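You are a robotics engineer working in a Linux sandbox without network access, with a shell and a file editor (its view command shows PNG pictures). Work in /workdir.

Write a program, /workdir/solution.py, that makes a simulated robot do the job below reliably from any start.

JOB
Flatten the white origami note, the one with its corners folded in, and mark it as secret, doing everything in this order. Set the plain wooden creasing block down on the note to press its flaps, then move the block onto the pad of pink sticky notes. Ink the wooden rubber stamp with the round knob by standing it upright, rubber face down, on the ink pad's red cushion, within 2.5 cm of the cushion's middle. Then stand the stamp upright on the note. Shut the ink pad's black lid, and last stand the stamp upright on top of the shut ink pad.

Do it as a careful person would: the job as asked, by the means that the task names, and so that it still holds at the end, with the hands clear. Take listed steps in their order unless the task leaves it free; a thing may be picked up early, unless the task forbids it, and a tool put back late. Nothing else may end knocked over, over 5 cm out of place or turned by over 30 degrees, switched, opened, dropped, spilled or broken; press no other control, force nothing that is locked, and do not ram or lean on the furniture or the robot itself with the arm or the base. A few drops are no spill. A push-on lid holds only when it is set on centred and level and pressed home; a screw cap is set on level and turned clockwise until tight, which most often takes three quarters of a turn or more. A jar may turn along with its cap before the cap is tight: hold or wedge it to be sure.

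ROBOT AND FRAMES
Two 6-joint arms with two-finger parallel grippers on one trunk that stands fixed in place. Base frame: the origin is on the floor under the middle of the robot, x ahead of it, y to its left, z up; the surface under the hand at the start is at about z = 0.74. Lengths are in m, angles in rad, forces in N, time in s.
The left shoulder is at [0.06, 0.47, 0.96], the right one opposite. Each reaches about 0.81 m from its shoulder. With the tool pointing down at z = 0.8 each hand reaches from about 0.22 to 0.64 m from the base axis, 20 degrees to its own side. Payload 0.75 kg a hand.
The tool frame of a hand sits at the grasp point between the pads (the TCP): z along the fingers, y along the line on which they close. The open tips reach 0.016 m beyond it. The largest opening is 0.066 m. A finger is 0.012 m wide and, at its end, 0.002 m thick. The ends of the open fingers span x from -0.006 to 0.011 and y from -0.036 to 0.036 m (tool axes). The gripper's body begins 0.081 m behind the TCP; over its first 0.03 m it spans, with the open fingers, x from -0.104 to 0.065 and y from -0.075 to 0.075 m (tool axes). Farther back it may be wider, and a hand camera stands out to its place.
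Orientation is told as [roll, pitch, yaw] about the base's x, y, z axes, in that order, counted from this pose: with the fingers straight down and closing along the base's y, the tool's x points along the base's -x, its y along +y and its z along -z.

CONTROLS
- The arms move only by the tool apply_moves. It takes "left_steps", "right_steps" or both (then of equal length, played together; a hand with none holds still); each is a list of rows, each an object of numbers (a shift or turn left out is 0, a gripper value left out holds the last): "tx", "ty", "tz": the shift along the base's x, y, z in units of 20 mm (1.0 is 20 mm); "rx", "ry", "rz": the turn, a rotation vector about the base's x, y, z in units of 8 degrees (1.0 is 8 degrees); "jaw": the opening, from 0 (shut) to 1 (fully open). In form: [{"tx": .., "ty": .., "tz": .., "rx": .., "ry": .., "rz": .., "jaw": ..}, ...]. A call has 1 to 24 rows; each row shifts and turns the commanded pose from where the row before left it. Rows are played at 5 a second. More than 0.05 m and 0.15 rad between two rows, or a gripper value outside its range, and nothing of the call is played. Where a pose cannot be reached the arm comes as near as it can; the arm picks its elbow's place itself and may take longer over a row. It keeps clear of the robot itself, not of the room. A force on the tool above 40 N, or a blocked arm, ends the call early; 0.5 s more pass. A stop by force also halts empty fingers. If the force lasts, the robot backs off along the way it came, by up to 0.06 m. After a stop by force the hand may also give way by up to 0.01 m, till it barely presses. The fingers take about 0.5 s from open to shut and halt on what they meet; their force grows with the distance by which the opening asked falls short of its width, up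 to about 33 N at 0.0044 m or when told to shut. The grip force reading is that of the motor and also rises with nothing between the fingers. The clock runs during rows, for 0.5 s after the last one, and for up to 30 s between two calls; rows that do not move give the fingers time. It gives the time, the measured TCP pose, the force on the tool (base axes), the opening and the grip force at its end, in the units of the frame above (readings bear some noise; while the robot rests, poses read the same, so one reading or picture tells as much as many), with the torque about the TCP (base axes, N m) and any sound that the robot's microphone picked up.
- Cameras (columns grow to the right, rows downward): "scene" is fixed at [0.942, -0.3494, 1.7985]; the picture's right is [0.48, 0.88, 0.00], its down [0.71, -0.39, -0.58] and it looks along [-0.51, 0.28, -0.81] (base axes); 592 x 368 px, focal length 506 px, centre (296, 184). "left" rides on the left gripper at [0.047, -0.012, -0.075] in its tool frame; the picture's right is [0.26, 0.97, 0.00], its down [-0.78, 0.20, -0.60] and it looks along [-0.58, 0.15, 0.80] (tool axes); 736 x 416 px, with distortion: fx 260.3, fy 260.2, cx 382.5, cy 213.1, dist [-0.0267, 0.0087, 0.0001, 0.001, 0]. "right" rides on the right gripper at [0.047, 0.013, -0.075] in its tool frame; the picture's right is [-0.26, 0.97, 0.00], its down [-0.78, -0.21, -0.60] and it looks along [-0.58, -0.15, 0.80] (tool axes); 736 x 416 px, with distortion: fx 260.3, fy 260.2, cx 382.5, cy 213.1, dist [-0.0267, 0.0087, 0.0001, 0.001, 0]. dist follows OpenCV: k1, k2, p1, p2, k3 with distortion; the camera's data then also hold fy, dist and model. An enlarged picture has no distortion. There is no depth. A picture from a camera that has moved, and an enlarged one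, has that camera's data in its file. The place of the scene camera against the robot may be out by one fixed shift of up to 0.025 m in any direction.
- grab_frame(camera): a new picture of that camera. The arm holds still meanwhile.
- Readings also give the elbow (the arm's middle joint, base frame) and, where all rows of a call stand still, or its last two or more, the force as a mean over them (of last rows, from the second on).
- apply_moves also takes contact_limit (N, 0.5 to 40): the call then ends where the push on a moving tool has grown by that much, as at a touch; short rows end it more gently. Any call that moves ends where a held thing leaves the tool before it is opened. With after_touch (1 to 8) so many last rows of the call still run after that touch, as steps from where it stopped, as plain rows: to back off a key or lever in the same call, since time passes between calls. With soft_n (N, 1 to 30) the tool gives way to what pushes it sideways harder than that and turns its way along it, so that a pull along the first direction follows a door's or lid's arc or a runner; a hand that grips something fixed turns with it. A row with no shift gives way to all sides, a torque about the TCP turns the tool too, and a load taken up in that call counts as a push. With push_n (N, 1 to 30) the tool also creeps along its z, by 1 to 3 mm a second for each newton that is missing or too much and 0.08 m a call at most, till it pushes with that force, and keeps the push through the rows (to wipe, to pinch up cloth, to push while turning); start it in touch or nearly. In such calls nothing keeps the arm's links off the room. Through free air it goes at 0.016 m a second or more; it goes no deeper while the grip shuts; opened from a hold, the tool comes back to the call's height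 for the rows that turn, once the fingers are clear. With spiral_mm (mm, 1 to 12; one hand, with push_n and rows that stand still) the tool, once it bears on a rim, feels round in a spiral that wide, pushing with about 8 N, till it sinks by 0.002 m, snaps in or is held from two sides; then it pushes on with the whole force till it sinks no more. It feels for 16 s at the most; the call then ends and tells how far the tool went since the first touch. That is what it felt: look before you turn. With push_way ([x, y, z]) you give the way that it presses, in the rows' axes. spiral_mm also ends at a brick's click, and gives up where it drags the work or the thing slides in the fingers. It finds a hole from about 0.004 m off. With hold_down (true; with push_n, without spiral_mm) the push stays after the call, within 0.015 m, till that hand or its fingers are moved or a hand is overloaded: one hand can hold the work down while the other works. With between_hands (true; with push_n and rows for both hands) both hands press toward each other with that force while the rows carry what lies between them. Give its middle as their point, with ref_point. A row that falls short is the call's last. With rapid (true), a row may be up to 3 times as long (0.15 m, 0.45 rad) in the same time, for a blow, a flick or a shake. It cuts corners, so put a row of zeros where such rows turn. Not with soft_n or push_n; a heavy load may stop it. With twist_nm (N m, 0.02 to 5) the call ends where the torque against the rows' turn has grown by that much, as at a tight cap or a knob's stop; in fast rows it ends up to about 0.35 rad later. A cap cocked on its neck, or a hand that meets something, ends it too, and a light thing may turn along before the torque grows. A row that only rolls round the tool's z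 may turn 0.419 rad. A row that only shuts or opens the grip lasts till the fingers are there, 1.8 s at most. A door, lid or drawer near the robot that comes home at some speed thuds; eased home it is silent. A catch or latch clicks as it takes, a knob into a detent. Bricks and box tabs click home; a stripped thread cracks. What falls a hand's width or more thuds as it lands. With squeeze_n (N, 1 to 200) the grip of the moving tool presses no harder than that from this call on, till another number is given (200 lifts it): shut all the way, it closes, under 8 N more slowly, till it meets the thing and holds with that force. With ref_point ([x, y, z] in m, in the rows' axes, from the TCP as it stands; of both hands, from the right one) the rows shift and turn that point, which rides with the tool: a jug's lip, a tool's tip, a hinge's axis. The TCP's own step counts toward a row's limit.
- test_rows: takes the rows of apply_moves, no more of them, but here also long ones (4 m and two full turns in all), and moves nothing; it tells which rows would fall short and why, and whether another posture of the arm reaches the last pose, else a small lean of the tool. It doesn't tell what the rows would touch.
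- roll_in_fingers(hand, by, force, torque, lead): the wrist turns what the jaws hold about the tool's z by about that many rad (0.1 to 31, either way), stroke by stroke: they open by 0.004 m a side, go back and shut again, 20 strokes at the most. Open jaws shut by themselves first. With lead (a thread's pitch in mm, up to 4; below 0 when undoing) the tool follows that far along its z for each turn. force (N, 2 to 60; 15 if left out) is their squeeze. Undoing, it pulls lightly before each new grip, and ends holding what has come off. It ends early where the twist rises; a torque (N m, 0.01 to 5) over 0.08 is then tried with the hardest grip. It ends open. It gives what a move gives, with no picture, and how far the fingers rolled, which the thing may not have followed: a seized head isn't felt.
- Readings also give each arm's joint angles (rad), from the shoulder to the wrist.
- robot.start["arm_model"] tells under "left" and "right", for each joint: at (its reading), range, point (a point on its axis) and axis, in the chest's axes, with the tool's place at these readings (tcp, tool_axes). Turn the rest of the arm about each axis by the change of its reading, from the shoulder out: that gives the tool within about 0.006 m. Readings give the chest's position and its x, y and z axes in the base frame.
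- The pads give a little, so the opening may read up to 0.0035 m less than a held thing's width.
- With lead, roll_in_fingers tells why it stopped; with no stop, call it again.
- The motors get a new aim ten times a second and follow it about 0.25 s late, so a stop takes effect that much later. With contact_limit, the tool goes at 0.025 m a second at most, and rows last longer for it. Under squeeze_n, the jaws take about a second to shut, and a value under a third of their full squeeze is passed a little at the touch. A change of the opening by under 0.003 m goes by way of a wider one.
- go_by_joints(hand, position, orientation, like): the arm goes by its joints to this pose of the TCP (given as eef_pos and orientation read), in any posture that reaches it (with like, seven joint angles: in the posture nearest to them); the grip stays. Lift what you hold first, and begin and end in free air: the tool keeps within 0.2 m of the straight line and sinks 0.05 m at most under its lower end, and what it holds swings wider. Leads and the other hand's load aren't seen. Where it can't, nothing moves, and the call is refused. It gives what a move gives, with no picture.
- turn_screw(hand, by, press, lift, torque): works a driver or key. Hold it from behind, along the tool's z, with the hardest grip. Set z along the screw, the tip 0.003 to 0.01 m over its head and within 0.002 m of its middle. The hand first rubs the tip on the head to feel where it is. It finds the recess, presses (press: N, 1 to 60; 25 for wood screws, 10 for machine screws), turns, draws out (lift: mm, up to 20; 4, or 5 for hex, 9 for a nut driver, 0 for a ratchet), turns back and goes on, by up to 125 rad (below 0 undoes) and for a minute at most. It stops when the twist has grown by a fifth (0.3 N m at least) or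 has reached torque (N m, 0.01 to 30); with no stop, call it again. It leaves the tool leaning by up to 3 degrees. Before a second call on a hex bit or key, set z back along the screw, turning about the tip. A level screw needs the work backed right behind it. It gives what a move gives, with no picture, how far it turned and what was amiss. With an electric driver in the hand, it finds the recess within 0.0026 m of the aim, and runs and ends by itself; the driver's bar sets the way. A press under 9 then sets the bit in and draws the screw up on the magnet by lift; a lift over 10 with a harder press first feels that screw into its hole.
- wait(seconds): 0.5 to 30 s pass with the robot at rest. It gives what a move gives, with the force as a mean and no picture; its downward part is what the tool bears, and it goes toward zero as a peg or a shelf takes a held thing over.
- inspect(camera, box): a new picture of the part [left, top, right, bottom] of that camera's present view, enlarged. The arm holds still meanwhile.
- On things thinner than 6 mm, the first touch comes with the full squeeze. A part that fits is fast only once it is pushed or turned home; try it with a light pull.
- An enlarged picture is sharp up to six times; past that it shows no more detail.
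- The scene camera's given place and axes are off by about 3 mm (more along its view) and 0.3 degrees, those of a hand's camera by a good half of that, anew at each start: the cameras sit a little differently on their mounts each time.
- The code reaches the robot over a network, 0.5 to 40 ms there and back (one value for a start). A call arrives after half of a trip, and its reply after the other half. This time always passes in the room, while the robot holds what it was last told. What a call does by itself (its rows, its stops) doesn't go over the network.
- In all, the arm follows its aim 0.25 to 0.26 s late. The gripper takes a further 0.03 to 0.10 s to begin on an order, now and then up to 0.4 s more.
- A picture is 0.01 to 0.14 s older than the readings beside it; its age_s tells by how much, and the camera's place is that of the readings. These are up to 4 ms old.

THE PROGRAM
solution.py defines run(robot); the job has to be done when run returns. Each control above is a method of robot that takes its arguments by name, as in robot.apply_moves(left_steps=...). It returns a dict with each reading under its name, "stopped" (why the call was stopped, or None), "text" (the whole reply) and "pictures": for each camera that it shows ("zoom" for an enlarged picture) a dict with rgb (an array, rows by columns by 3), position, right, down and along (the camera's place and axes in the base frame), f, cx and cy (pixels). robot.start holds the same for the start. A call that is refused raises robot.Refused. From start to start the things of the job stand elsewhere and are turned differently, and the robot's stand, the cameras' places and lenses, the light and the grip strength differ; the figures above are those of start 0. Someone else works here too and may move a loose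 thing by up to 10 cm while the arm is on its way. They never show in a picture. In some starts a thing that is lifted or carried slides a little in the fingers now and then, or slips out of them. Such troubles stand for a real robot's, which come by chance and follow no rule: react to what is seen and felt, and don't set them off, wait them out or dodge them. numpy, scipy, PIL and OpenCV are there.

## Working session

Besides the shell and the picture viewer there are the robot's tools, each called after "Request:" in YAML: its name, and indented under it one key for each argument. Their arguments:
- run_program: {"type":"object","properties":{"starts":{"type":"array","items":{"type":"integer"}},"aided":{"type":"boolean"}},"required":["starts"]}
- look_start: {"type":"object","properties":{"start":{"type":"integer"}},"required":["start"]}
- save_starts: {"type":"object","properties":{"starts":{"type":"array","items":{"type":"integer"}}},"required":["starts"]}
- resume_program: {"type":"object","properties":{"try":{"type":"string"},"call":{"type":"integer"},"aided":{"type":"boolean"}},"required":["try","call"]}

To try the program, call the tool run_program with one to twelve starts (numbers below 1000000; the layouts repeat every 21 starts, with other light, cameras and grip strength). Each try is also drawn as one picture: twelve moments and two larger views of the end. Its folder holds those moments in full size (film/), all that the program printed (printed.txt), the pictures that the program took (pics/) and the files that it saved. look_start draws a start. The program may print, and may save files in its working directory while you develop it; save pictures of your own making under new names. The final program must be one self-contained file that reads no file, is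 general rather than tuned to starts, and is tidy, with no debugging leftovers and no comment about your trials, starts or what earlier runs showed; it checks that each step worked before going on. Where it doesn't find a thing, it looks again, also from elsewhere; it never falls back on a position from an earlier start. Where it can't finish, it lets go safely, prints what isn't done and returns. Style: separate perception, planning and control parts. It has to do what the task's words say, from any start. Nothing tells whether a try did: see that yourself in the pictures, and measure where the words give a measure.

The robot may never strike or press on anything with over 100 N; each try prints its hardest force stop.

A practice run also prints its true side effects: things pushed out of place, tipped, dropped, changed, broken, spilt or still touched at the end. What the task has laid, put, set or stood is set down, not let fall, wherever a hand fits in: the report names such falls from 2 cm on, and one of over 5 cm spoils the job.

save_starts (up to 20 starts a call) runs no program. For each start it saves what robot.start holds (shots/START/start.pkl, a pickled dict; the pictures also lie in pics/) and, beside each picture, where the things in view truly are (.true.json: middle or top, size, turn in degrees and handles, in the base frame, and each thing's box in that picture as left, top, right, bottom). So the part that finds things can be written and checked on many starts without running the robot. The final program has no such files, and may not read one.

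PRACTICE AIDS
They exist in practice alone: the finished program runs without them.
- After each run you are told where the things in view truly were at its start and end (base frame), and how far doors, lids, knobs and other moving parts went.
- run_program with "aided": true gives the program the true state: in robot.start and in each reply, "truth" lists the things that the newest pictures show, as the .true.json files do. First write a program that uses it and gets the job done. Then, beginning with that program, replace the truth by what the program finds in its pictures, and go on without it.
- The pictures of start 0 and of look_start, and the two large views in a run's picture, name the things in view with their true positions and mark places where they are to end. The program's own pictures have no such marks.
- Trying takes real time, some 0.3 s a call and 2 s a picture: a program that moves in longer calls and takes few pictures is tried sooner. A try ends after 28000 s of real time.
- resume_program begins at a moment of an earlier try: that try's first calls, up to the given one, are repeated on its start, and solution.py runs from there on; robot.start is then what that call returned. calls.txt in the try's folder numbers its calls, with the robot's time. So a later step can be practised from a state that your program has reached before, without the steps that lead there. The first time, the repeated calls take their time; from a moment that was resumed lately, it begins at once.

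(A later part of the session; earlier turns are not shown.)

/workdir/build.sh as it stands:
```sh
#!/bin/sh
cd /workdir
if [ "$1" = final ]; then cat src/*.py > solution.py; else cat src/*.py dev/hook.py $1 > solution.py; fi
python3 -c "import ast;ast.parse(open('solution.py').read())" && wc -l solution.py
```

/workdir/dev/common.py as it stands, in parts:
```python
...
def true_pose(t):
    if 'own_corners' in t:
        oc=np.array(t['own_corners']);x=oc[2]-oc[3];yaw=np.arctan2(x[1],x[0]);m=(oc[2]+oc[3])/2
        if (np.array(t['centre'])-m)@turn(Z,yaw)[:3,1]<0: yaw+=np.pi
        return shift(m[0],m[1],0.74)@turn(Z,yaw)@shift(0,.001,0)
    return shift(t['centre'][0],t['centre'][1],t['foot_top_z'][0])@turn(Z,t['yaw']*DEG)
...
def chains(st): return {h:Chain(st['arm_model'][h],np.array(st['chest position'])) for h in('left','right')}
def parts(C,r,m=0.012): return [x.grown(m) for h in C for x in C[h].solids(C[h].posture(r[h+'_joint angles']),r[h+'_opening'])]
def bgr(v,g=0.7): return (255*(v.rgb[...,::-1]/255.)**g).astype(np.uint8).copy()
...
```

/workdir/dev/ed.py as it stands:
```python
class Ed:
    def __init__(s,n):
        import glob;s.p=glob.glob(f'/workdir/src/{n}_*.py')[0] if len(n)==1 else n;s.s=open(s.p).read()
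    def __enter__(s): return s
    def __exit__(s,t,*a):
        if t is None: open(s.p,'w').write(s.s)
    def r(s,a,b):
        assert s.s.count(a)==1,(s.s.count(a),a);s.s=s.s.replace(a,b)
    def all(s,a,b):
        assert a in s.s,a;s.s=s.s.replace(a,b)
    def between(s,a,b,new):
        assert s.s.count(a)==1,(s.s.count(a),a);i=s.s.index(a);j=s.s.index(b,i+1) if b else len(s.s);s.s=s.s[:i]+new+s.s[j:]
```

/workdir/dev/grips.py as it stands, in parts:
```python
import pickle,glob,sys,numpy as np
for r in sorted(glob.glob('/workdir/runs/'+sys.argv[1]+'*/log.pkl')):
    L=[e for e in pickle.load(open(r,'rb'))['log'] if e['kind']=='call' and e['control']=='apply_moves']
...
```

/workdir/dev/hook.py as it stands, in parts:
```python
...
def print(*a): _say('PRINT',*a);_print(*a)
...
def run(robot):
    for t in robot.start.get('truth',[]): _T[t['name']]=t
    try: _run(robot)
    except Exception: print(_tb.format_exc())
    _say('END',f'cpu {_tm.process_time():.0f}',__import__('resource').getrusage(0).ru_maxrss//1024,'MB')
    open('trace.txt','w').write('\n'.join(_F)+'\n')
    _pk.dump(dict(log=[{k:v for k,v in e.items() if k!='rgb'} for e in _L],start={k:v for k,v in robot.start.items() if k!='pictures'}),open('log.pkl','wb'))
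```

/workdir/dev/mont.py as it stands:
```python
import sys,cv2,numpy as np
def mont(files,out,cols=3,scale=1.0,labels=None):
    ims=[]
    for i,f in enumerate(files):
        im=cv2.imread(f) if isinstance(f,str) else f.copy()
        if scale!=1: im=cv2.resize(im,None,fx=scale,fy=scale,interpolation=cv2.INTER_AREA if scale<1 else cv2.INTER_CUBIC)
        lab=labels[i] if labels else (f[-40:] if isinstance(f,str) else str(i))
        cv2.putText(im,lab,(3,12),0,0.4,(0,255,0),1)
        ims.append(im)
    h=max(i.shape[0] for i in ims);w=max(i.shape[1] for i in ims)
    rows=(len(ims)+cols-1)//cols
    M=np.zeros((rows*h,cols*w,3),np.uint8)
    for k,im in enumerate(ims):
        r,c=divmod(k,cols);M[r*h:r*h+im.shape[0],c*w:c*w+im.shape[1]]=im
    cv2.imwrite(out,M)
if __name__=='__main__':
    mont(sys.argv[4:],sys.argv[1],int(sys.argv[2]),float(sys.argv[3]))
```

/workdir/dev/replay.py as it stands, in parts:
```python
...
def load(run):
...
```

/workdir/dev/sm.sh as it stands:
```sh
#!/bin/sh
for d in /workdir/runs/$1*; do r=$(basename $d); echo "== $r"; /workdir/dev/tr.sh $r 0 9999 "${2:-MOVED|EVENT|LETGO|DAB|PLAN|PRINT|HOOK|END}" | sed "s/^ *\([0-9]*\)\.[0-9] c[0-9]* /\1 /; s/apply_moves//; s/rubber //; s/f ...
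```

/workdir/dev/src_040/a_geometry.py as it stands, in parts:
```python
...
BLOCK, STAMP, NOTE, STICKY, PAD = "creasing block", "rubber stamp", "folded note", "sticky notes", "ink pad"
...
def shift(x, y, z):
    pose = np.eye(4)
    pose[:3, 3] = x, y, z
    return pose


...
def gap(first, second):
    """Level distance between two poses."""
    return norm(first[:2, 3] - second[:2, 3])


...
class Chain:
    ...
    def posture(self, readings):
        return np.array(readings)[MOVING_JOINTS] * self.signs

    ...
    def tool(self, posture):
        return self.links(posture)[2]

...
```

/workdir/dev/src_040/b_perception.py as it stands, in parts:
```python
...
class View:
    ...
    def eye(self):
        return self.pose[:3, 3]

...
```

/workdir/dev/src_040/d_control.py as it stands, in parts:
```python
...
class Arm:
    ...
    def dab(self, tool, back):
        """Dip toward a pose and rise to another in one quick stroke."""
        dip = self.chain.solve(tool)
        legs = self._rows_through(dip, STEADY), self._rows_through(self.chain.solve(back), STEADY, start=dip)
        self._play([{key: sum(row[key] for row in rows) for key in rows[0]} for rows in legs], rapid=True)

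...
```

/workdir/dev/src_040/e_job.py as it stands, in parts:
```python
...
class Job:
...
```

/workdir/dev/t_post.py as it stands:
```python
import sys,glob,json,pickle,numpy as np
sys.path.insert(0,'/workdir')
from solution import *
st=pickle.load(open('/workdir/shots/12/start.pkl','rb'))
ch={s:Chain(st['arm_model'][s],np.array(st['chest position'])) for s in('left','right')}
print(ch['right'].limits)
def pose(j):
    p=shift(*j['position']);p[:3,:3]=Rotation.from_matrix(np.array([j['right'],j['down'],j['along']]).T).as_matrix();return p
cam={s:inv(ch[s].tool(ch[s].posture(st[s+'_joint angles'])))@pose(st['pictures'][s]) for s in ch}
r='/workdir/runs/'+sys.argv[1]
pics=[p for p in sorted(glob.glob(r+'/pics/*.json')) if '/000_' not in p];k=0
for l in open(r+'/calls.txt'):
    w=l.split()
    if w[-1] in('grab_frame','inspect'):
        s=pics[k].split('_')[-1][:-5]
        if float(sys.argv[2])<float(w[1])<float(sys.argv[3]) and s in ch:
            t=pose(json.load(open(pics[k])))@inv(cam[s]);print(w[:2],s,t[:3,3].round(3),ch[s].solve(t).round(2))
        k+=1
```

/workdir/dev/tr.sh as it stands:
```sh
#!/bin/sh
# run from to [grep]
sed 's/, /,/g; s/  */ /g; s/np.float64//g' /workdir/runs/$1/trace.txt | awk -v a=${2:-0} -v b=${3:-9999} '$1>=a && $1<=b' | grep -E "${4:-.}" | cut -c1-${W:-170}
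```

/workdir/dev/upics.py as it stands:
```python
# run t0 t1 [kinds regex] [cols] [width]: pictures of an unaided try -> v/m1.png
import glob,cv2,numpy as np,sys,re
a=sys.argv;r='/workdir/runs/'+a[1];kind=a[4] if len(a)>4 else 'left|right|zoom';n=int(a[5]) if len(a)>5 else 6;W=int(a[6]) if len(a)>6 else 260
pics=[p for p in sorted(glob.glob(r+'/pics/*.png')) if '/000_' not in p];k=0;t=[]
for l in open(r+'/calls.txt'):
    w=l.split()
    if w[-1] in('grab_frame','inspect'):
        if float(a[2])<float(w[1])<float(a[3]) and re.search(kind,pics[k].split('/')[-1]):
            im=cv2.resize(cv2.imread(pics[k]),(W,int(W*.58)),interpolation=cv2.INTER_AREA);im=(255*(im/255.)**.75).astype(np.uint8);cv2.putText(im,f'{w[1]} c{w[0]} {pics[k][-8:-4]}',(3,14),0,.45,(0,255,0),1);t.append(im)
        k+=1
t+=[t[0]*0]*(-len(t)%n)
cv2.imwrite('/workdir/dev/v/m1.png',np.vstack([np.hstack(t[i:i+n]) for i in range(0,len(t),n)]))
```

View /workdir/dev/v/ver0.png

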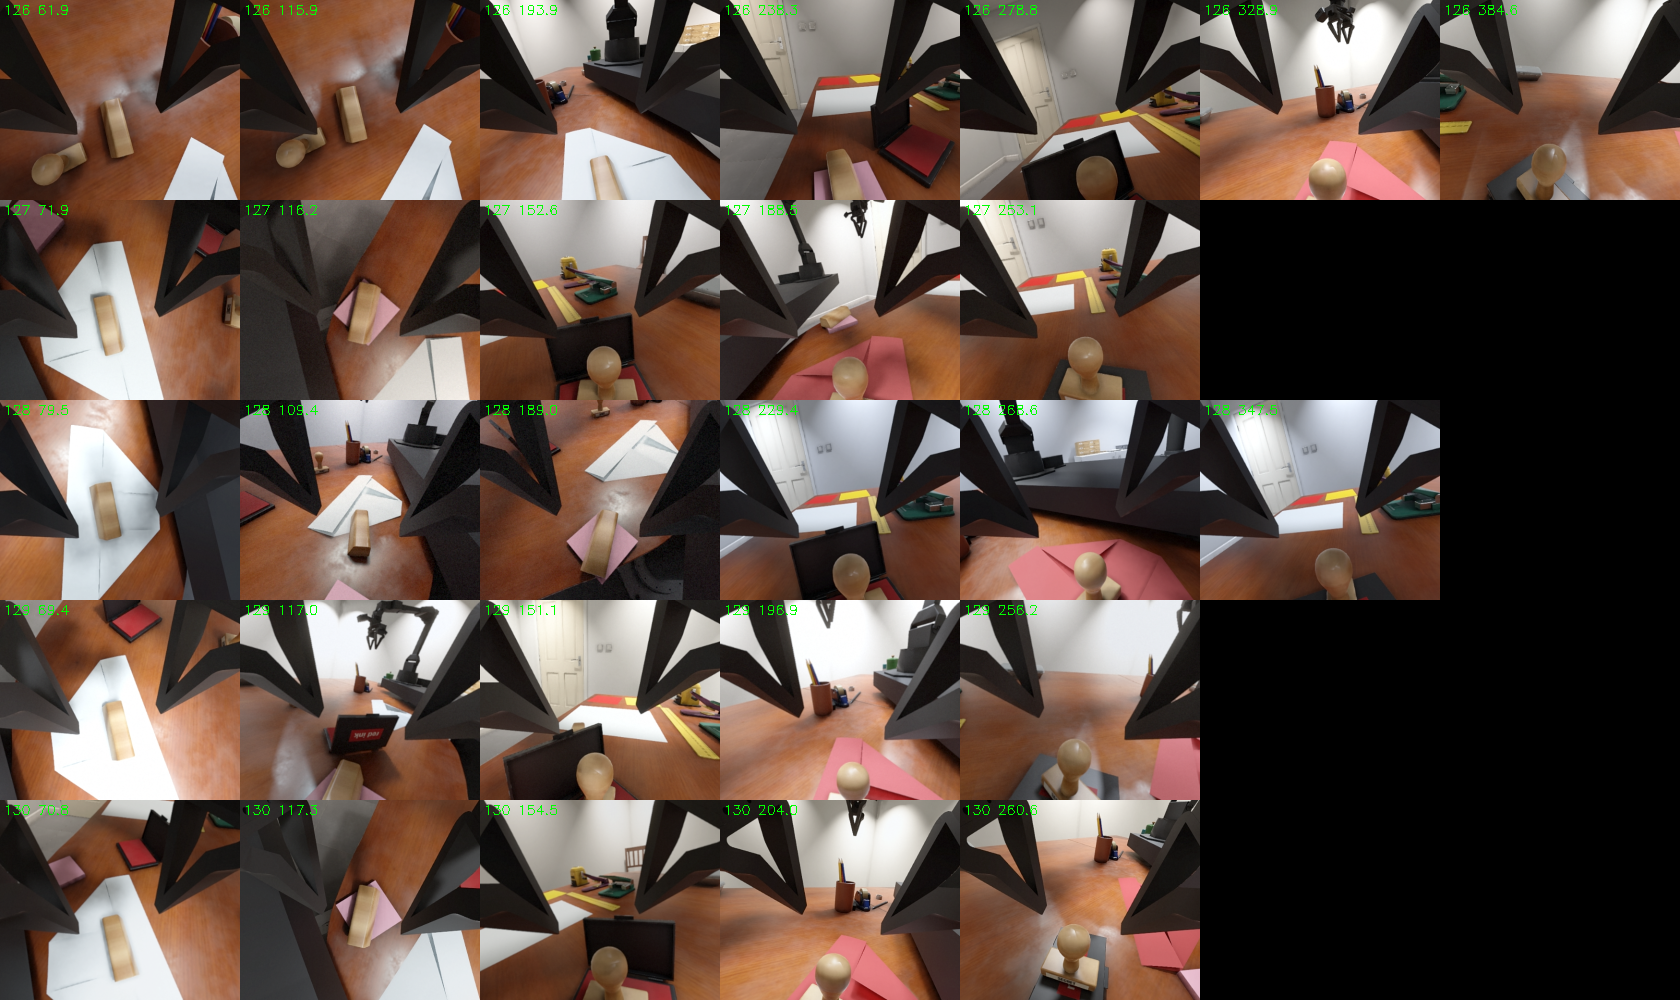

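View /workdir/dev/v/ver1.png

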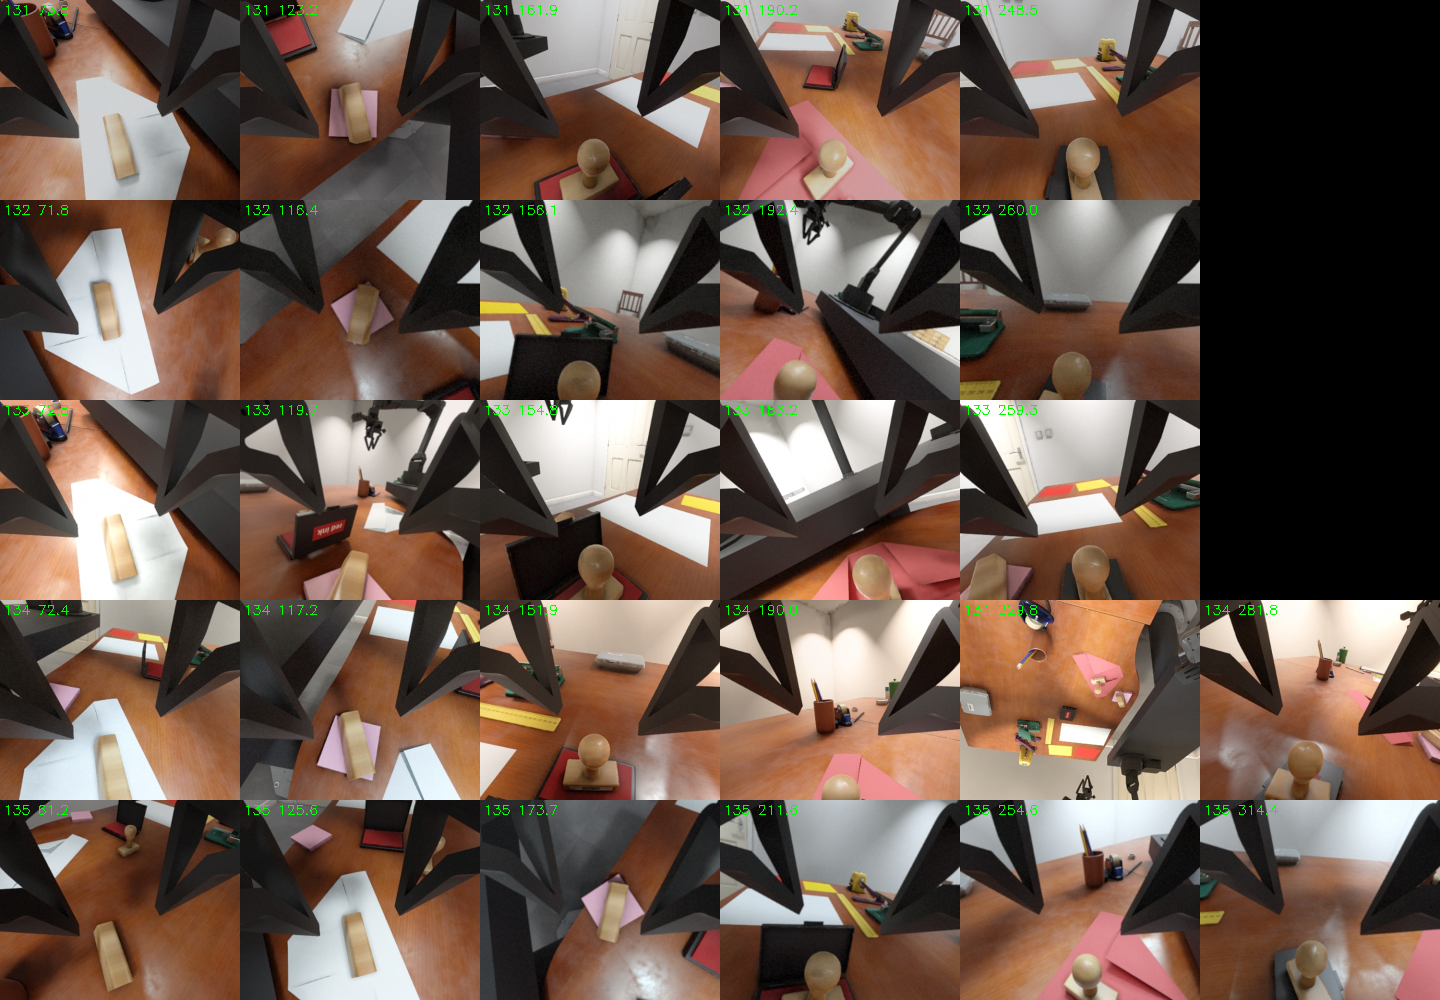

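```bash
cd /workdir/dev; python3 upics.py 040_start134 205 262 'left|right' 6 260; cp v/m1.png v/m2.png; python3 upics.py 040_start126 280 330 'left|right' 6 260; awk '$2>208 && $2<235{printf "%s:%s:%s ", $1,$2,substr($4,1,5)} END{print ""}' ../runs/040_start134/calls.txt; python3 t_post.py 040_start126 280 330
```

```text
187:208.2:apply 188:209.9:apply 189:211.4:apply 190:211.4:grab_ 191:211.5:inspe 192:211.5:grab_ 193:212.2:grab_ 194:215.3:apply 195:215.3:grab_ 196:216.4:apply 197:216.5:grab_ 198:217.6:apply 199:219.3:apply 200:219.3:grab_ 201:220.8:apply 202:222.2:apply 203:223.9:apply 204:223.9:grab_ 205:228.3:apply 206:229.8:wait 
[[-3.05433  3.05433]
 [-1.81514  1.22173]
 [ 0.03491  3.10669]
 [-3.05433  3.05433]
 [-1.8326   2.19911]
 [-3.05433  3.05433]]
['204', '287.7'] left [0.522 0.082 0.865] [-0.61  0.66  1.37 -0.46  0.62  1.08]
['206', '289.8'] left [0.534 0.061 0.852] [-0.57  0.85  1.05 -0.61  0.92  1.55]
['210', '293.9'] left [0.531 0.068 0.818] [-0.56  0.87  1.13 -0.64  0.84  1.6 ]
['215', '299.4'] left [0.531 0.067 0.844] [-0.57  0.83  1.12 -0.61  0.87  1.53]
['217', '303.4'] left [ 0.329 -0.143  0.837] [-1.14  0.9   1.   -0.11  0.63  0.48]
['218', '303.6'] left [ 0.329 -0.143  0.837] [-1.14  0.9   1.   -0.11  0.63  0.48]
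['224', '306.5'] left [ 0.327 -0.148  0.823] [-1.14  0.94  0.98 -0.12  0.61  0.49]
['225', '306.7'] left [ 0.327 -0.148  0.823] [-1.14  0.94  0.98 -0.11  0.61  0.49]
['231', '309.2'] left [ 0.326 -0.142  0.817] [-1.15  0.93  1.02 -0.09  0.6   0.45]
['232', '309.4'] left [ 0.326 -0.141  0.817] [-1.15  0.93  1.02 -0.09  0.6   0.45]
['238', '312.1'] left [ 0.32 -0.14  0.82] [-1.16  0.89  1.1  -0.08  0.52  0.42]
['239', '312.3'] left [ 0.32 -0.14  0.82] [-1.16  0.89  1.1  -0.08  0.52  0.42]
['245', '315.0'] left [ 0.315 -0.135  0.82 ] [-1.17  0.87  1.14 -0.03  0.5   0.33]
['246', '315.2'] left [ 0.314 -0.135  0.82 ] [-1.17  0.87  1.14 -0.03  0.5   0.33]
['252', '318.4'] left [ 0.306 -0.128  0.815] [-1.19  0.83  1.26  0.05  0.38  0.21]
['253', '318.6'] left [ 0.306 -0.128  0.815] [-1.19  0.82  1.27  0.05  0.38  0.21]
['263', '328.9'] left [ 0.302 -0.122  0.865] [-1.19  0.69  1.37  0.09  0.32  0.16]
['264', '329.0'] left [ 0.302 -0.122  0.865] [-1.19  0.69  1.37  0.09  0.32  0.15]
```

View /workdir/dev/v/m2.png

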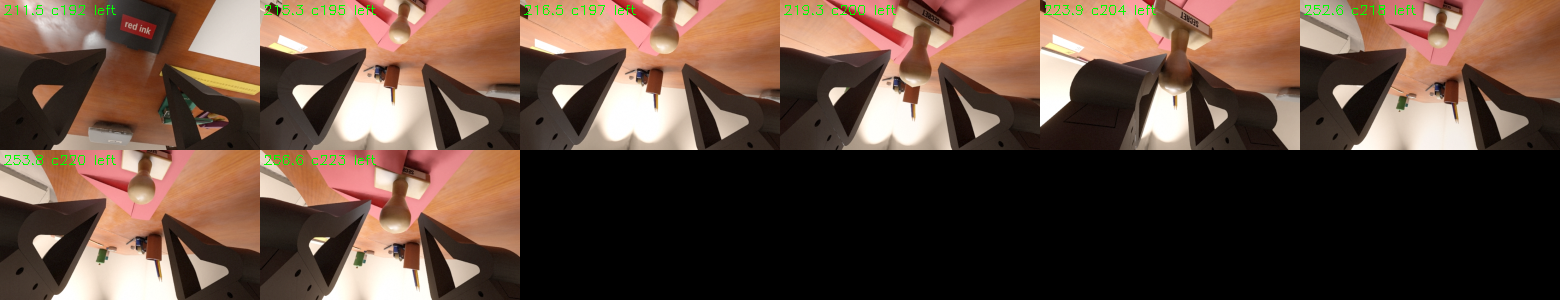

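View /workdir/dev/v/m1.png

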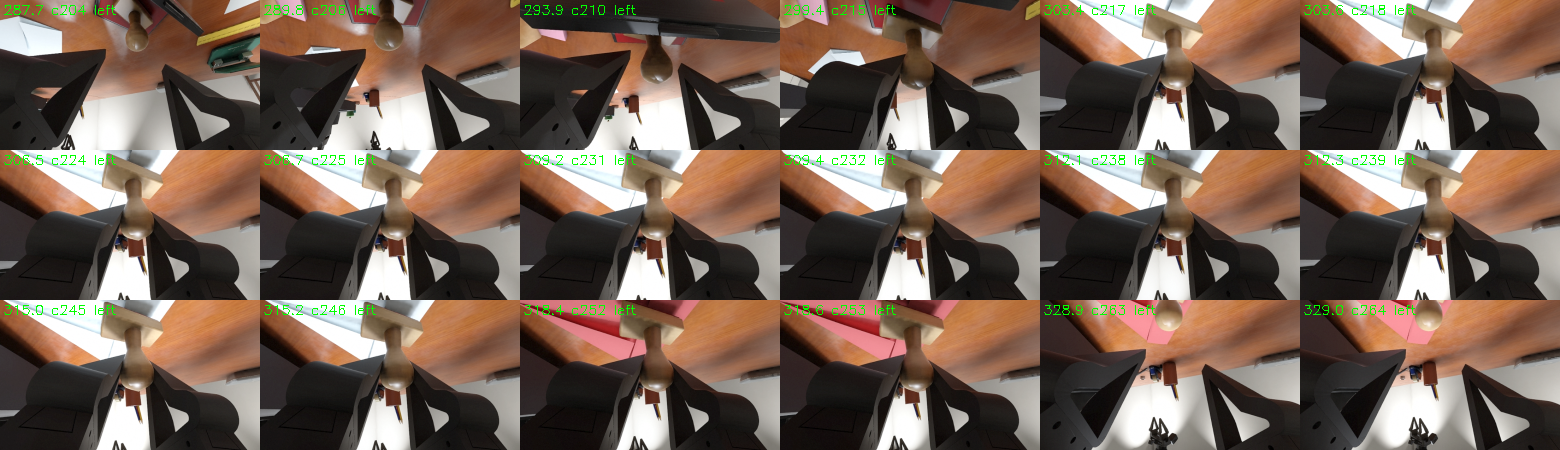

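```bash
cd /workdir/dev; export OPENBLAS_NUM_THREADS=1; cat > dabs.py <<'E'
from common import *
out=[]
for r in sorted(glob.glob('/workdir/runs/'+sys.argv[1]+'*/log.pkl')):
    D=pickle.load(open(r,'rb'));L=[e for e in D['log'] if e['kind']=='call'];C=chains(D['start'])
    und=[l.split('[(')[-1].split(',')[0] for l in open(r[:-7]+'trace.txt') if 'DAB' in l];o=[];k=0
    for i,e in enumerate(L):
        if e['args'].get('rapid') and NOTE in e['truth']:
            s=[x for x in e['args'] if x.endswith('_steps')][0][:-6];ch=C[s];q=ch.posture(L[i-1]['reply'][s+'_joint angles']);T=ch.tool(q)
            rad=(T[:3,3]-ch.shoulder)[:2];R=norm(rad);rad/=R
            Jz=np.array([(ch.tool(q+1e-4*d)-T)[2,3]/1e-4 for d in np.eye(6)])
            d=(true_pose(L[min(i+3,len(L)-1)]['truth'][NOTE])-true_pose(L[i-1]['truth'][NOTE]))[:2,3]*1e3
            o.append(f"{und[k][:5] if k<len(und) else '?'}:{d@rad:.0f},{rad[0]*d[1]-rad[1]*d[0]:.0f}");k+=1
    if o: out.append((R,f"{r.split('/')[-2].replace('_start','/')} {s[0]} R{R:.2f} J{Jz[1:5]} t{np.degrees(np.arccos(-T[2,2])):.0f} "+' '.join(o)))
for R,l in sorted(out): print(l)
E
python3 dabs.py '0[23]'
```

```text
Traceback (most recent call last):
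  File "/workdir/dev/dabs.py", line 8, in <module>
    s=[x for x in e['args'] if x.endswith('_steps')][0][:-6];ch=C[s];q=ch.posture(L[i-1]['reply'][s+'_joint angles']);T=ch.tool(q)
                                                                                  ~~~~~~~~~~~~~~~^^^^^^^^^^^^^^^^^^^
KeyError: 'left_joint angles'
```

```bash
cd /workdir/dev; export OPENBLAS_NUM_THREADS=1; sed -i "s/q=ch.posture(L\[i-1\]\['reply'\]/q=ch.posture(e['reply']/; s/ J{Jz\[1:5\]}//" dabs.py; python3 dabs.py '0[23]'
```

```text
024/70 r R0.38 t45 -16.4:1,-1
027/75 r R0.38 t33 -15.7:-3,-1
024/68 r R0.38 t15 -14.9:2,1
037/89 r R0.38 t13 -12.3:0,0 -19.6:-0,-1
023/52 r R0.39 t18 -10.9:1,-3
027/73 r R0.40 t41 -13.3:0,0 -12.1:-1,4
037/87 r R0.41 t42 -9.7:0,0 -16.4:-1,0 -23.0:-6,-4
023/60 r R0.41 t47 -8.3:0,0 -13.7:0,0 -16.7:-6,-1 -21.0:-2,-0 -25.5:-0,2
026/66 r R0.41 t43 -11.5:-1,-0 -17.8:-4,-2 -23.2:-3,-3
024/66 r R0.43 t40 -11.7:0,0 -18.6:-5,-4
037/85 r R0.43 t29 -13.4:-2,0 -18.9:0,-6
024/64 r R0.43 t36 -14.8:-1,-7 -24.4:2,-11
037/86 r R0.44 t33 -10.7:0,0 -17.1:0,0 -23.3:3,-3
024/65 r R0.44 t30 -14.9:-3,1 -19.5:0,0 -26.3:-1,-0
023/59 l R0.59 t35 -6.7:0,0 -11.6:0,0 -15.2:-2,-1 -18.8:0,0 -23.6:-2,-1 -27.1:-1,0
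037/88 l R0.60 t32 -13.3:0,-0 -20.5:-1,-1 -26.8:-5,-1 -30.2:-8,-3 -37.3:-7,-3
023/56 l R0.60 t33 -8.6:0,0 -13.9:0,0 -16.6:0,0 -21.4:-5,-3 -24.7:0,0 -28.9:-6,-5
024/67 l R0.61 t31 -14.7:-1,-1 -20.3:0,0 -27.5:-2,0
023/61 l R0.62 t35 -6.8:0,0 -7.0:0,0 -12.8:0,0 -19.1:-1,-0 -19.6:-4,-1 -26.1:-2,1 -30.2:-2,0
027/72 l R0.62 t25 -13.3:0,0 -18.6:-1,1
037/90 l R0.62 t60 -9.6:0,0 -16.2:0,0 -20.8:3,6 -27.2:2,6 -33.1:-1,5
023/62 l R0.62 t44 -5.7:0,0 -10.6:0,0 -14.7:0,0 -19.3:-2,1 -22.8:-4,-2 -25.8:0,0 -31.4:-2,15
024/69 l R0.63 t60 -14.5:3,6 -19.8:-2,0 -26.4:2,6
024/83 l R0.65 t65 -7.8:0,0 -14.8:-2,-1 -19.6:-2,-1 -26.3:-2,-1
037/84 l R0.66 t35 -11.4:0,0 -17.3:-3,-1 -24.2:0,-0 -29.8:-3,-1
024/63 l R0.66 t34 -8.1:0,0 -14.7:0,0 -20.9:-0,1 -28.5:-2,0 -33.0:-5,-2 -39.6:-8,-6
037/105 l R0.66 t39 -11.0:0,0 -18.4:-0,0 -26.2:-1,-1 -31.5:0,-0 -37.7:-5,-1 -42.9:-7,-2
023/58 l R0.67 t46 -11.5:-0,-0 -17.0:-0,-0 -21.5:0,0 -26.1:-5,-2 -29.7:-5,-1 -32.9:-3,-2 -39.6:-4,-1 -42.7:-4,-1
037/121 l R0.68 t46 -19.8:-2,-0 -26.0:-4,-2
```

```bash
cd /workdir; python3 - <<'E'
import sys;sys.path.insert(0,'dev')
from ed import Ed
with Ed('e') as e:
    e.r("DAB_DEPTHS = np.arange(0.016, 0.06, 0.006)  # by which the soft, lagging arm aims below the paper in a quick dab","DAB_DEPTHS = np.arange(0.04, 0.12, 0.015)  # as shares of the soft, lagging arm's reach: a quick dab's aim below the paper")
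    e.r('''            load.arm.dab(shift(0, 0, -depth) @ tool, shift(0, 0, 0.02) @ tool)
''','''            reach, (x, y, _) = gap(tool, shift(*load.arm.chain.shoulder)), -self.note_drift
            load.arm.dab(shift(x / 2, y / 2, -depth * reach) @ tool, shift(x, y, 0.02) @ tool)
''')
open('dev/x_mark.py','w').write('''_steps=Job.steps
Job.steps=lambda s:[_steps(s)[i] for i in (0,3,4)]
''')
E
./build.sh dev/x_mark.py
```

```text
2005 solution.py
```

Request:
run_program:
  starts: [126,130,58,90,105,60]
  aided: true

```text
start 126: the program ran to its end; ended at 133 s after 103 calls; force stops 0; side effects: none; picture: runs/041_start126/film.png
truly, at the start (base frame, m): creasing block middle [0.469, -0.259, 0.752], turned 123.0 degrees; folded note middle [0.319, -0.135, 0.744], its own corners [[0.331, -0.103, 0.761], [0.314, -0.169, 0.76], [0.292, -0.272, 0.752], [0.362, -0.002, 0.751]], 58% lying open; sticky notes middle [0.4, 0.11, 0.745], turned 53.0 degrees; rubber stamp middle [0.525, -0.189, 0.777], turned -135.0 degrees; ink pad middle [0.53, 0.068, 0.746], turned -11.0 degrees; ink pad lid middle [0.54, 0.117, 0.784], turned to 100.1 degrees (shut 0.0, open 178.0); pencil middle [0.402, -0.417, 0.827], turned -134.0 degrees; colored pencil middle [0.396, -0.422, 0.826], turned -135.0 degrees; colored pencil middle [0.39, -0.428, 0.827], turned -136.0 degrees; pencil pot middle [0.383, -0.409, 0.788], turned -135.0 degrees; eraser middle [0.354, -0.443, 0.749], turned -79.0 degrees; tape spool middle [0.333, -0.491, 0.784], turned -65.0 degrees; tape roll middle [0.332, -0.487, 0.783], turned -65.0 degrees; tape dispenser middle [0.333, -0.49, 0.768], turned -65.0 degrees; pen cap middle [0.286, -0.486, 0.745], turned 157.0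 degrees
truly, at the end (base frame, m): creasing block middle [0.469, -0.259, 0.752], turned 123.0 degrees; folded note middle [0.314, -0.132, 0.743], its own corners [[0.327, -0.099, 0.761], [0.311, -0.166, 0.76], [0.29, -0.269, 0.745], [0.354, 0.003, 0.745]], 58% lying open; sticky notes middle [0.4, 0.11, 0.745], turned 53.0 degrees; rubber stamp middle [0.319, -0.133, 0.777], turned -12.0 degrees; ink pad middle [0.531, 0.068, 0.746], turned -11.0 degrees; ink pad lid middle [0.54, 0.117, 0.784], turned to 100.1 degrees (shut 0.0, open 178.0); tape spool middle [0.333, -0.491, 0.784], turned -65.0 degrees; tape roll middle [0.332, -0.487, 0.783], turned -65.0 degrees; colored pencil middle [0.39, -0.428, 0.827], turned -136.0 degrees; colored pencil middle [0.396, -0.422, 0.826], turned -135.0 degrees; pencil middle [0.402, -0.417, 0.827], turned -134.0 degrees; tape dispenser middle [0.333, -0.49, 0.768], turned -65.0 degrees; black pen middle [0.263, -0.54, 0.745], turned 157.0 degrees; used-up tape core middle [0.272, -0.654, 0.749], turned -135.0 degrees; pencil pot middle [0.383, -0.409, 0.788], turned -135.0 degrees; eraser middle [0.354, -0.443, 0.749], turned -79.0 degrees
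truly, parts that move: ink pad lid turns from 0 (shut) to 178 (open) degrees: 100.1 at the start, 100.1 to 100.1 on the way, 100.1 at the end; crayon case lid turns from 0 (shut) to 115 (open) degrees: -0 at the start, -0 to -0 on the way, -0 at the end; hole punch lever turns from 0 (shut) to 27 (open) degrees: -0 at the start, -0 to -0 on the way, -0 at the end
Trying again, as the rubber stamp has moved.

start 130: the program ran to its end; ended at 121 s after 100 calls; force stops 0; side effects: none; picture: runs/041_start130/film.png
truly, at the start (base frame, m): creasing block middle [0.495, -0.304, 0.752], turned 77.0 degrees; folded note middle [0.283, -0.1, 0.744], its own corners [[0.296, -0.068, 0.761], [0.279, -0.134, 0.76], [0.257, -0.237, 0.752], [0.327, 0.033, 0.751]], 58% lying open; sticky notes middle [0.25, 0.095, 0.745], turned 8.0 degrees; rubber stamp middle [0.478, -0.222, 0.777], turned -135.0 degrees; ink pad middle [0.432, 0.074, 0.746], turned -102.0 degrees; ink pad lid middle [0.481, 0.064, 0.784], turned to 100.1 degrees (shut 0.0, open 178.0); pencil middle [0.366, -0.381, 0.827], turned -134.0 degrees; colored pencil middle [0.361, -0.387, 0.826], turned -135.0 degrees; colored pencil middle [0.355, -0.393, 0.827], turned -136.0 degrees; pencil pot middle [0.348, -0.374, 0.788], turned -135.0 degrees; eraser middle [0.319, -0.407, 0.749], turned -79.0 degrees; tape spool middle [0.298, -0.455, 0.784], turned -65.0 degrees; tape roll middle [0.296, -0.451, 0.783], turned -65.0 degrees; tape dispenser middle [0.297, -0.455, 0.768], turned -65.0 degrees; pen cap middle [0.251, -0.45, 0.745], turned 157.0 degrees; letter sheet middle [0.633, 0.322, 0.74], its own corners [[0.601, 0.495, 0.74], [0.457, 0.335, 0.74], [0.664, 0.148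, 0.74], [0.809, 0.308, 0.74]], 100% lying open
truly, at the end (base frame, m): creasing block middle [0.495, -0.304, 0.752], turned 77.0 degrees; folded note middle [0.283, -0.099, 0.743], its own corners [[0.296, -0.067, 0.761], [0.279, -0.134, 0.76], [0.257, -0.237, 0.746], [0.325, 0.034, 0.745]], 59% lying open; sticky notes middle [0.25, 0.095, 0.745], turned 8.0 degrees; rubber stamp middle [0.292, -0.092, 0.777], turned 167.0 degrees; ink pad middle [0.434, 0.071, 0.746], turned -101.0 degrees; ink pad lid middle [0.483, 0.061, 0.784], turned to 100.6 degrees (shut 0.0, open 178.0); colored pencil middle [0.355, -0.393, 0.827], turned -136.0 degrees; pencil middle [0.366, -0.381, 0.827], turned -134.0 degrees; colored pencil middle [0.361, -0.387, 0.826], turned -135.0 degrees; pencil pot middle [0.348, -0.374, 0.788], turned -135.0 degrees; tape spool middle [0.298, -0.455, 0.784], turned -65.0 degrees; tape roll middle [0.296, -0.451, 0.783], turned -65.0 degrees; eraser middle [0.319, -0.407, 0.749], turned -79.0 degrees; tape dispenser middle [0.297, -0.455, 0.768], turned -65.0 degrees; pen cap middle [0.251, -0.45, 0.745], turned 157.0 degrees; black pen middle [0.228, -0.505, 0.745], turned 157.0 degrees
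truly, parts that move: ink pad lid turns from 0 (shut) to 178 (open) degrees: 100.1 at the start, 100.1 to 100.6 on the way, 100.6 at the end; crayon case lid turns from 0 (shut) to 115 (open) degrees: -0 at the start, -0 to -0 on the way, -0 at the end; hole punch lever turns from 0 (shut) to 27 (open) degrees: -0 at the start, -0 to -0 on the way, -0 at the end

start 58: the program ran to its end; ended at 117 s after 108 calls; force stops 0; side effects: none; picture: runs/041_start58/film.png
truly, at the start (base frame, m): creasing block middle [0.484, -0.252, 0.752], turned 49.0 degrees; folded note middle [0.283, -0.17, 0.744], its own corners [[0.296, -0.138, 0.761], [0.279, -0.205, 0.76], [0.257, -0.308, 0.752], [0.327, -0.037, 0.751]], 58% lying open; sticky notes middle [0.474, 0.062, 0.745], turned -112.0 degrees; rubber stamp middle [0.547, -0.142, 0.777], turned -135.0 degrees; ink pad middle [0.576, -0.002, 0.746], turned -155.0 degrees; ink pad lid middle [0.598, -0.047, 0.784], turned to 100.1 degrees (shut 0.0, open 178.0); pencil middle [0.366, -0.452, 0.827], turned -134.0 degrees; colored pencil middle [0.361, -0.458, 0.826], turned -135.0 degrees; colored pencil middle [0.355, -0.464, 0.827], turned -136.0 degrees; pencil pot middle [0.348, -0.445, 0.788], turned -135.0 degrees; eraser middle [0.319, -0.478, 0.749], turned -79.0 degrees; tape roll middle [0.296, -0.522, 0.783], turned -65.0 degrees; tape dispenser middle [0.297, -0.525, 0.768], turned -65.0 degrees; letter sheet middle [0.633, 0.251, 0.74], its own corners [[0.601, 0.425, 0.74], [0.457, 0.264, 0.74], [0.664, 0.077, 0.74], [0.809, 0.238, 0.74]], 100% lying open; black pen middle [0.228, -0.575, 0.745], turned 157.0 degrees; ruler middle [0.79, 0.122, 0.741], turned -133.0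 degrees
truly, at the end (base frame, m): creasing block middle [0.484, -0.252, 0.752], turned 49.0 degrees; folded note middle [0.283, -0.167, 0.743], its own corners [[0.295, -0.135, 0.761], [0.279, -0.202, 0.76], [0.258, -0.305, 0.746], [0.322, -0.033, 0.745]], 58% lying open; sticky notes middle [0.474, 0.062, 0.745], turned -112.0 degrees; rubber stamp middle [0.293, -0.166, 0.777], turned 167.0 degrees; ink pad lid middle [0.6, -0.046, 0.784], turned to 100.2 degrees (shut 0.0, open 178.0); pencil middle [0.366, -0.452, 0.827], turned -134.0 degrees; colored pencil middle [0.355, -0.464, 0.827], turned -136.0 degrees; colored pencil middle [0.361, -0.458, 0.826], turned -135.0 degrees; pencil pot middle [0.348, -0.445, 0.788], turned -135.0 degrees; tape spool middle [0.298, -0.526, 0.784], turned -65.0 degrees; tape roll middle [0.296, -0.522, 0.783], turned -65.0 degrees; eraser middle [0.319, -0.478, 0.749], turned -79.0 degrees; tape dispenser middle [0.297, -0.525, 0.768], turned -65.0 degrees; pen cap middle [0.251, -0.521, 0.745], turned 157.0 degrees; black pen middle [0.228, -0.575, 0.745], turned 157.0 degrees; used-up tape core middle [0.237, -0.689, 0.749], turned -135.0 degrees
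truly, parts that move: ink pad lid turns from 0 (shut) to 178 (open) degrees: 100.1 at the start, 100.1 to 100.2 on the way, 100.2 at the end; crayon case lid turns from 0 (shut) to 115 (open) degrees: -0 at the start, -0 to -0 on the way, -0 at the end; hole punch lever turns from 0 (shut) to 27 (open) degrees: -0 at the start, -0 to -0 on the way, -0 at the end; embosser lever turns from 0 (shut) to 18 (open) degrees: -0 at the start, -0 to -0 on the way, -0 at the end

start 90: the program ran to its end; ended at 121 s after 112 calls; force stops 0; side effects: none; picture: runs/041_start90/film.png
truly, at the start (base frame, m): creasing block middle [0.289, -0.309, 0.752], turned 62.0 degrees; folded note middle [0.283, -0.1, 0.744], its own corners [[0.296, -0.067, 0.761], [0.279, -0.134, 0.76], [0.257, -0.237, 0.752], [0.327, 0.033, 0.751]], 58% lying open; sticky notes middle [0.434, 0.215, 0.745], turned 34.0 degrees; rubber stamp middle [0.499, -0.085, 0.777], turned -135.0 degrees; ink pad middle [0.591, 0.054, 0.746], turned -62.0 degrees; ink pad lid middle [0.636, 0.077, 0.784], turned to 100.1 degrees (shut 0.0, open 178.0); pencil middle [0.367, -0.381, 0.827], turned -134.0 degrees; colored pencil middle [0.361, -0.387, 0.826], turned -135.0 degrees; colored pencil middle [0.355, -0.393, 0.827], turned -136.0 degrees; pencil pot middle [0.348, -0.374, 0.788], turned -135.0 degrees; eraser middle [0.319, -0.407, 0.749], turned -79.0 degrees; tape spool middle [0.298, -0.455, 0.784], turned -65.0 degrees; tape roll middle [0.296, -0.451, 0.783], turned -65.0 degrees; tape dispenser middle [0.297, -0.455, 0.768], turned -65.0 degrees; letter sheet middle [0.633, 0.322, 0.74], its own corners [[0.601, 0.496, 0.74], [0.457, 0.335, 0.74], [0.664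, 0.148, 0.74], [0.809, 0.309, 0.74]], 100% lying open; pen cap middle [0.251, -0.45, 0.745], turned 157.0 degrees
truly, at the end (base frame, m): creasing block middle [0.289, -0.309, 0.752], turned 62.0 degrees; folded note middle [0.281, -0.099, 0.743], its own corners [[0.294, -0.067, 0.761], [0.277, -0.133, 0.76], [0.254, -0.236, 0.746], [0.323, 0.035, 0.745]], 58% lying open; sticky notes middle [0.434, 0.215, 0.745], turned 34.0 degrees; rubber stamp middle [0.292, -0.094, 0.777], turned 166.0 degrees; ink pad middle [0.591, 0.057, 0.746], turned -63.0 degrees; ink pad lid middle [0.636, 0.08, 0.784], turned to 100.2 degrees (shut 0.0, open 178.0); colored pencil middle [0.355, -0.393, 0.827], turned -136.0 degrees; colored pencil middle [0.361, -0.387, 0.826], turned -135.0 degrees; pencil middle [0.367, -0.381, 0.827], turned -134.0 degrees; tape spool middle [0.298, -0.455, 0.784], turned -65.0 degrees; tape roll middle [0.296, -0.451, 0.783], turned -65.0 degrees; pencil pot middle [0.348, -0.374, 0.788], turned -135.0 degrees; tape dispenser middle [0.297, -0.455, 0.768], turned -65.0 degrees; eraser middle [0.319, -0.407, 0.749], turned -79.0 degrees; black pen middle [0.228, -0.504, 0.745], turned 157.0 degrees; used-up tape core middle [0.237, -0.619, 0.749], turned -135.0 degrees
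truly, parts that move: ink pad lid turns from 0 (shut) to 178 (open) degrees: 100.1 at the start, 100.1 to 100.2 on the way, 100.2 at the end; crayon case lid turns from 0 (shut) to 115 (open) degrees: -0 at the start, -0 to -0 on the way, -0 at the end; hole punch lever turns from 0 (shut) to 27 (open) degrees: -0 at the start, -0 to -0 on the way, -0 at the end

start 105: the program ran to its end; ended at 126 s after 115 calls; force stops 0; side effects: none; picture: runs/041_start105/film.png
truly, at the start (base frame, m): creasing block middle [0.469, -0.259, 0.752], turned 123.0 degrees; folded note middle [0.319, -0.135, 0.744], its own corners [[0.331, -0.103, 0.761], [0.314, -0.169, 0.76], [0.292, -0.272, 0.752], [0.362, -0.002, 0.751]], 58% lying open; sticky notes middle [0.4, 0.11, 0.745], turned 53.0 degrees; rubber stamp middle [0.525, -0.189, 0.777], turned -135.0 degrees; ink pad middle [0.53, 0.068, 0.746], turned -11.0 degrees; ink pad lid middle [0.54, 0.117, 0.784], turned to 100.1 degrees (shut 0.0, open 178.0); pencil middle [0.402, -0.417, 0.827], turned -134.0 degrees; colored pencil middle [0.396, -0.422, 0.826], turned -135.0 degrees; colored pencil middle [0.39, -0.428, 0.827], turned -136.0 degrees; pencil pot middle [0.383, -0.409, 0.788], turned -135.0 degrees; eraser middle [0.354, -0.443, 0.749], turned -79.0 degrees; tape spool middle [0.333, -0.491, 0.784], turned -65.0 degrees; tape roll middle [0.332, -0.487, 0.783], turned -65.0 degrees; tape dispenser middle [0.333, -0.49, 0.768], turned -65.0 degrees; pen cap middle [0.286, -0.486, 0.745], turned 157.0 degrees; black pen middle [0.263, -0.54, 0.745], turned 157.0 degrees
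truly, at the end (base frame, m): creasing block middle [0.469, -0.259, 0.752], turned 123.0 degrees; folded note middle [0.315, -0.128, 0.743], its own corners [[0.326, -0.095, 0.761], [0.312, -0.163, 0.76], [0.294, -0.266, 0.746], [0.351, 0.007, 0.745]], 58% lying open; sticky notes middle [0.4, 0.11, 0.745], turned 53.0 degrees; rubber stamp middle [0.326, -0.119, 0.777], turned -27.0 degrees; ink pad middle [0.532, 0.069, 0.746], turned -11.0 degrees; ink pad lid middle [0.541, 0.118, 0.784], turned to 100.1 degrees (shut 0.0, open 178.0); colored pencil middle [0.39, -0.428, 0.827], turned -136.0 degrees; colored pencil middle [0.396, -0.422, 0.826], turned -135.0 degrees; pencil middle [0.402, -0.417, 0.827], turned -134.0 degrees; pencil pot middle [0.383, -0.409, 0.788], turned -135.0 degrees; tape spool middle [0.333, -0.491, 0.784], turned -65.0 degrees; tape roll middle [0.332, -0.487, 0.783], turned -65.0 degrees; eraser middle [0.354, -0.443, 0.749], turned -79.0 degrees; tape dispenser middle [0.333, -0.49, 0.768], turned -65.0 degrees; pen cap middle [0.286, -0.486, 0.745], turned 157.0 degrees; black pen middle [0.263, -0.54, 0.745], turned 157.0 degrees
truly, parts that move: ink pad lid turns from 0 (shut) to 178 (open) degrees: 100.1 at the start, 100.1 to 100.1 on the way, 100.1 at the end; crayon case lid turns from 0 (shut) to 115 (open) degrees: -0 at the start, -0 to -0 on the way, -0 at the end; hole punch lever turns from 0 (shut) to 27 (open) degrees: -0 at the start, -0 to -0 on the way, -0 at the end

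start 60: the program ran to its end; ended at 128 s after 115 calls; force stops 0; side effects: none; picture: runs/041_start60/film.png
truly, at the start (base frame, m): creasing block middle [0.419, -0.271, 0.752], turned -2.0 degrees; folded note middle [0.319, -0.135, 0.744], its own corners [[0.331, -0.103, 0.761], [0.314, -0.169, 0.76], [0.292, -0.272, 0.752], [0.362, -0.002, 0.751]], 58% lying open; sticky notes middle [0.411, 0.079, 0.745], turned -21.0 degrees; rubber stamp middle [0.538, -0.158, 0.777], turned -135.0 degrees; ink pad middle [0.584, -0.02, 0.746], turned -29.0 degrees; ink pad lid middle [0.608, 0.024, 0.784], turned to 100.1 degrees (shut 0.0, open 178.0); pencil middle [0.402, -0.417, 0.827], turned -134.0 degrees; colored pencil middle [0.396, -0.422, 0.826], turned -135.0 degrees; colored pencil middle [0.39, -0.428, 0.827], turned -136.0 degrees; pencil pot middle [0.383, -0.409, 0.788], turned -135.0 degrees; eraser middle [0.354, -0.443, 0.749], turned -79.0 degrees; tape spool middle [0.333, -0.491, 0.784], turned -65.0 degrees; tape roll middle [0.332, -0.487, 0.783], turned -65.0 degrees; tape dispenser middle [0.333, -0.49, 0.768], turned -65.0 degrees; pen cap middle [0.286, -0.486, 0.745], turned 157.0 degrees; black pen middle [0.263, -0.54, 0.745], turned 157.0 degrees
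truly, at the end (base frame, m): creasing block middle [0.419, -0.271, 0.752], turned -2.0 degrees; folded note middle [0.321, -0.141, 0.743], its own corners [[0.335, -0.109, 0.761], [0.316, -0.175, 0.76], [0.289, -0.277, 0.746], [0.369, -0.009, 0.746]], 58% lying open; sticky notes middle [0.411, 0.079, 0.745], turned -21.0 degrees; rubber stamp middle [0.336, -0.14, 0.777], turned 161.0 degrees; ink pad middle [0.585, -0.019, 0.746], turned -29.0 degrees; ink pad lid middle [0.609, 0.025, 0.784], turned to 100.1 degrees (shut 0.0, open 178.0); colored pencil middle [0.39, -0.428, 0.827], turned -136.0 degrees; colored pencil middle [0.396, -0.422, 0.826], turned -135.0 degrees; pencil middle [0.402, -0.417, 0.827], turned -134.0 degrees; pencil pot middle [0.383, -0.409, 0.788], turned -135.0 degrees; tape spool middle [0.333, -0.491, 0.784], turned -65.0 degrees; tape roll middle [0.332, -0.487, 0.783], turned -65.0 degrees; eraser middle [0.354, -0.443, 0.749], turned -79.0 degrees; tape dispenser middle [0.333, -0.49, 0.768], turned -65.0 degrees; pen cap middle [0.286, -0.486, 0.745], turned 157.0 degrees; black pen middle [0.263, -0.54, 0.745], turned 157.0 degrees
truly, parts that move: ink pad lid turns from 0 (shut) to 178 (open) degrees: 100.1 at the start, 100.1 to 100.1 on the way, 100.1 at the end; crayon case lid turns from 0 (shut) to 115 (open) degrees: -0 at the start, -0 to -0 on the way, -0 at the end; hole punch lever turns from 0 (shut) to 27 (open) degrees: -0 at the start, -0 to -0 on the way, -0 at the end; embosser lever turns from 0 (shut) to 18 (open) degrees: -0 at the start, -0 to -0 on the way, -0 at the end
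```

```bash
cd /workdir/dev; export OPENBLAS_NUM_THREADS=1; python3 dabs.py 041; ./sm.sh 041
```

```text
041/60 r R0.44 t51 -15.5:-4,0 -20.5:0,-0 -26.3:2,-2 -32.5:-2,-3
041/130 l R0.62 t23 -26.8:-1,-0
041/90 l R0.63 t56 -20.8:-2,-1
041/105 l R0.67 t37 -22.5:-2,1 -34.7:-5,-1 -44.5:-1,-0
041/126 l R0.67 t36 -27.4:-4,-2
041/58 l R0.68 t42 -28.6:1,1 -39.6:-4,-0
== 041_start105
36 p18 stamp -> pad right 3.4 tilt 50|79 p31 stamp -> note left 2.4 tilt 32 side 12|104 p40 DAB  [(-22.5,3)]|107 p45 DAB  [(-34.7,2)]|108 p45 MOVED note [-3,4] |110 p50 DAB  [(-44.5,3)]|111 p55 LETGO  [(1.4,1)]|125 p58 END cpu 17 250 MB|
== 041_start126
41 p19 stamp -> pad right 3.3 tilt 50|81 p30 stamp -> note left 2.7 tilt 32 side 12|90 p31 ! the stamp has moved.|95 p34 stamp -> note left 2.9 tilt 32 side 12|118 p43 DAB  [(-27.4,3)]|118 p43 MOVED note [-3.5,3] |118 p48 LETGO  [(-0.7,1)]|133 p51 END cpu 16 251 MB|
== 041_start130
41 p18 stamp -> pad right 2.4 tilt 40|73 p31 stamp -> note left 0.6 tilt 30|105 p40 DAB  [(-26.8,2)]|106 p45 LETGO  [(-0.8,3)]|120 p48 END cpu 18 249 MB|
== 041_start58
38 p21 stamp -> pad right 6.6 tilt 41 side -12|75 p34 stamp -> note left 3.1 tilt 41 side 12|99 p43 DAB  [(-28.6,2)]|102 p48 DAB  [(-39.6,2)]|103 p48 MOVED note [-2,4] |103 p53 LETGO  [(-2.6,1)]|117 p58 END cpu 19 251 MB|
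== 041_start60
37 p18 stamp -> pad right 1.9 tilt 40|80 p29 stamp -> note right 2 tilt 40|100 p38 DAB  [(-15.5,3)]|101 p38 MOVED note [-2.5,-3] |104 p41 DAB  [(-20.5,4)]|107 p44 DAB  [(-26.3,4)]|112 p49 DAB  [(-32.5,5)]|113 p54 LETGO  [(3.6,2)]|127 p61 END cpu 25 248 MB|
== 041_start90
38 p21 stamp -> pad left 3.7 tilt 50|79 p38 stamp -> note left 3.3 tilt 51 side -12|88 p41 MOVED pad [-1,4,0] |103 p45 DAB  [(-20.8,1)]|104 p48 LETGO  [(1.5,1)]|120 p61 END cpu 19 251 MB|
```

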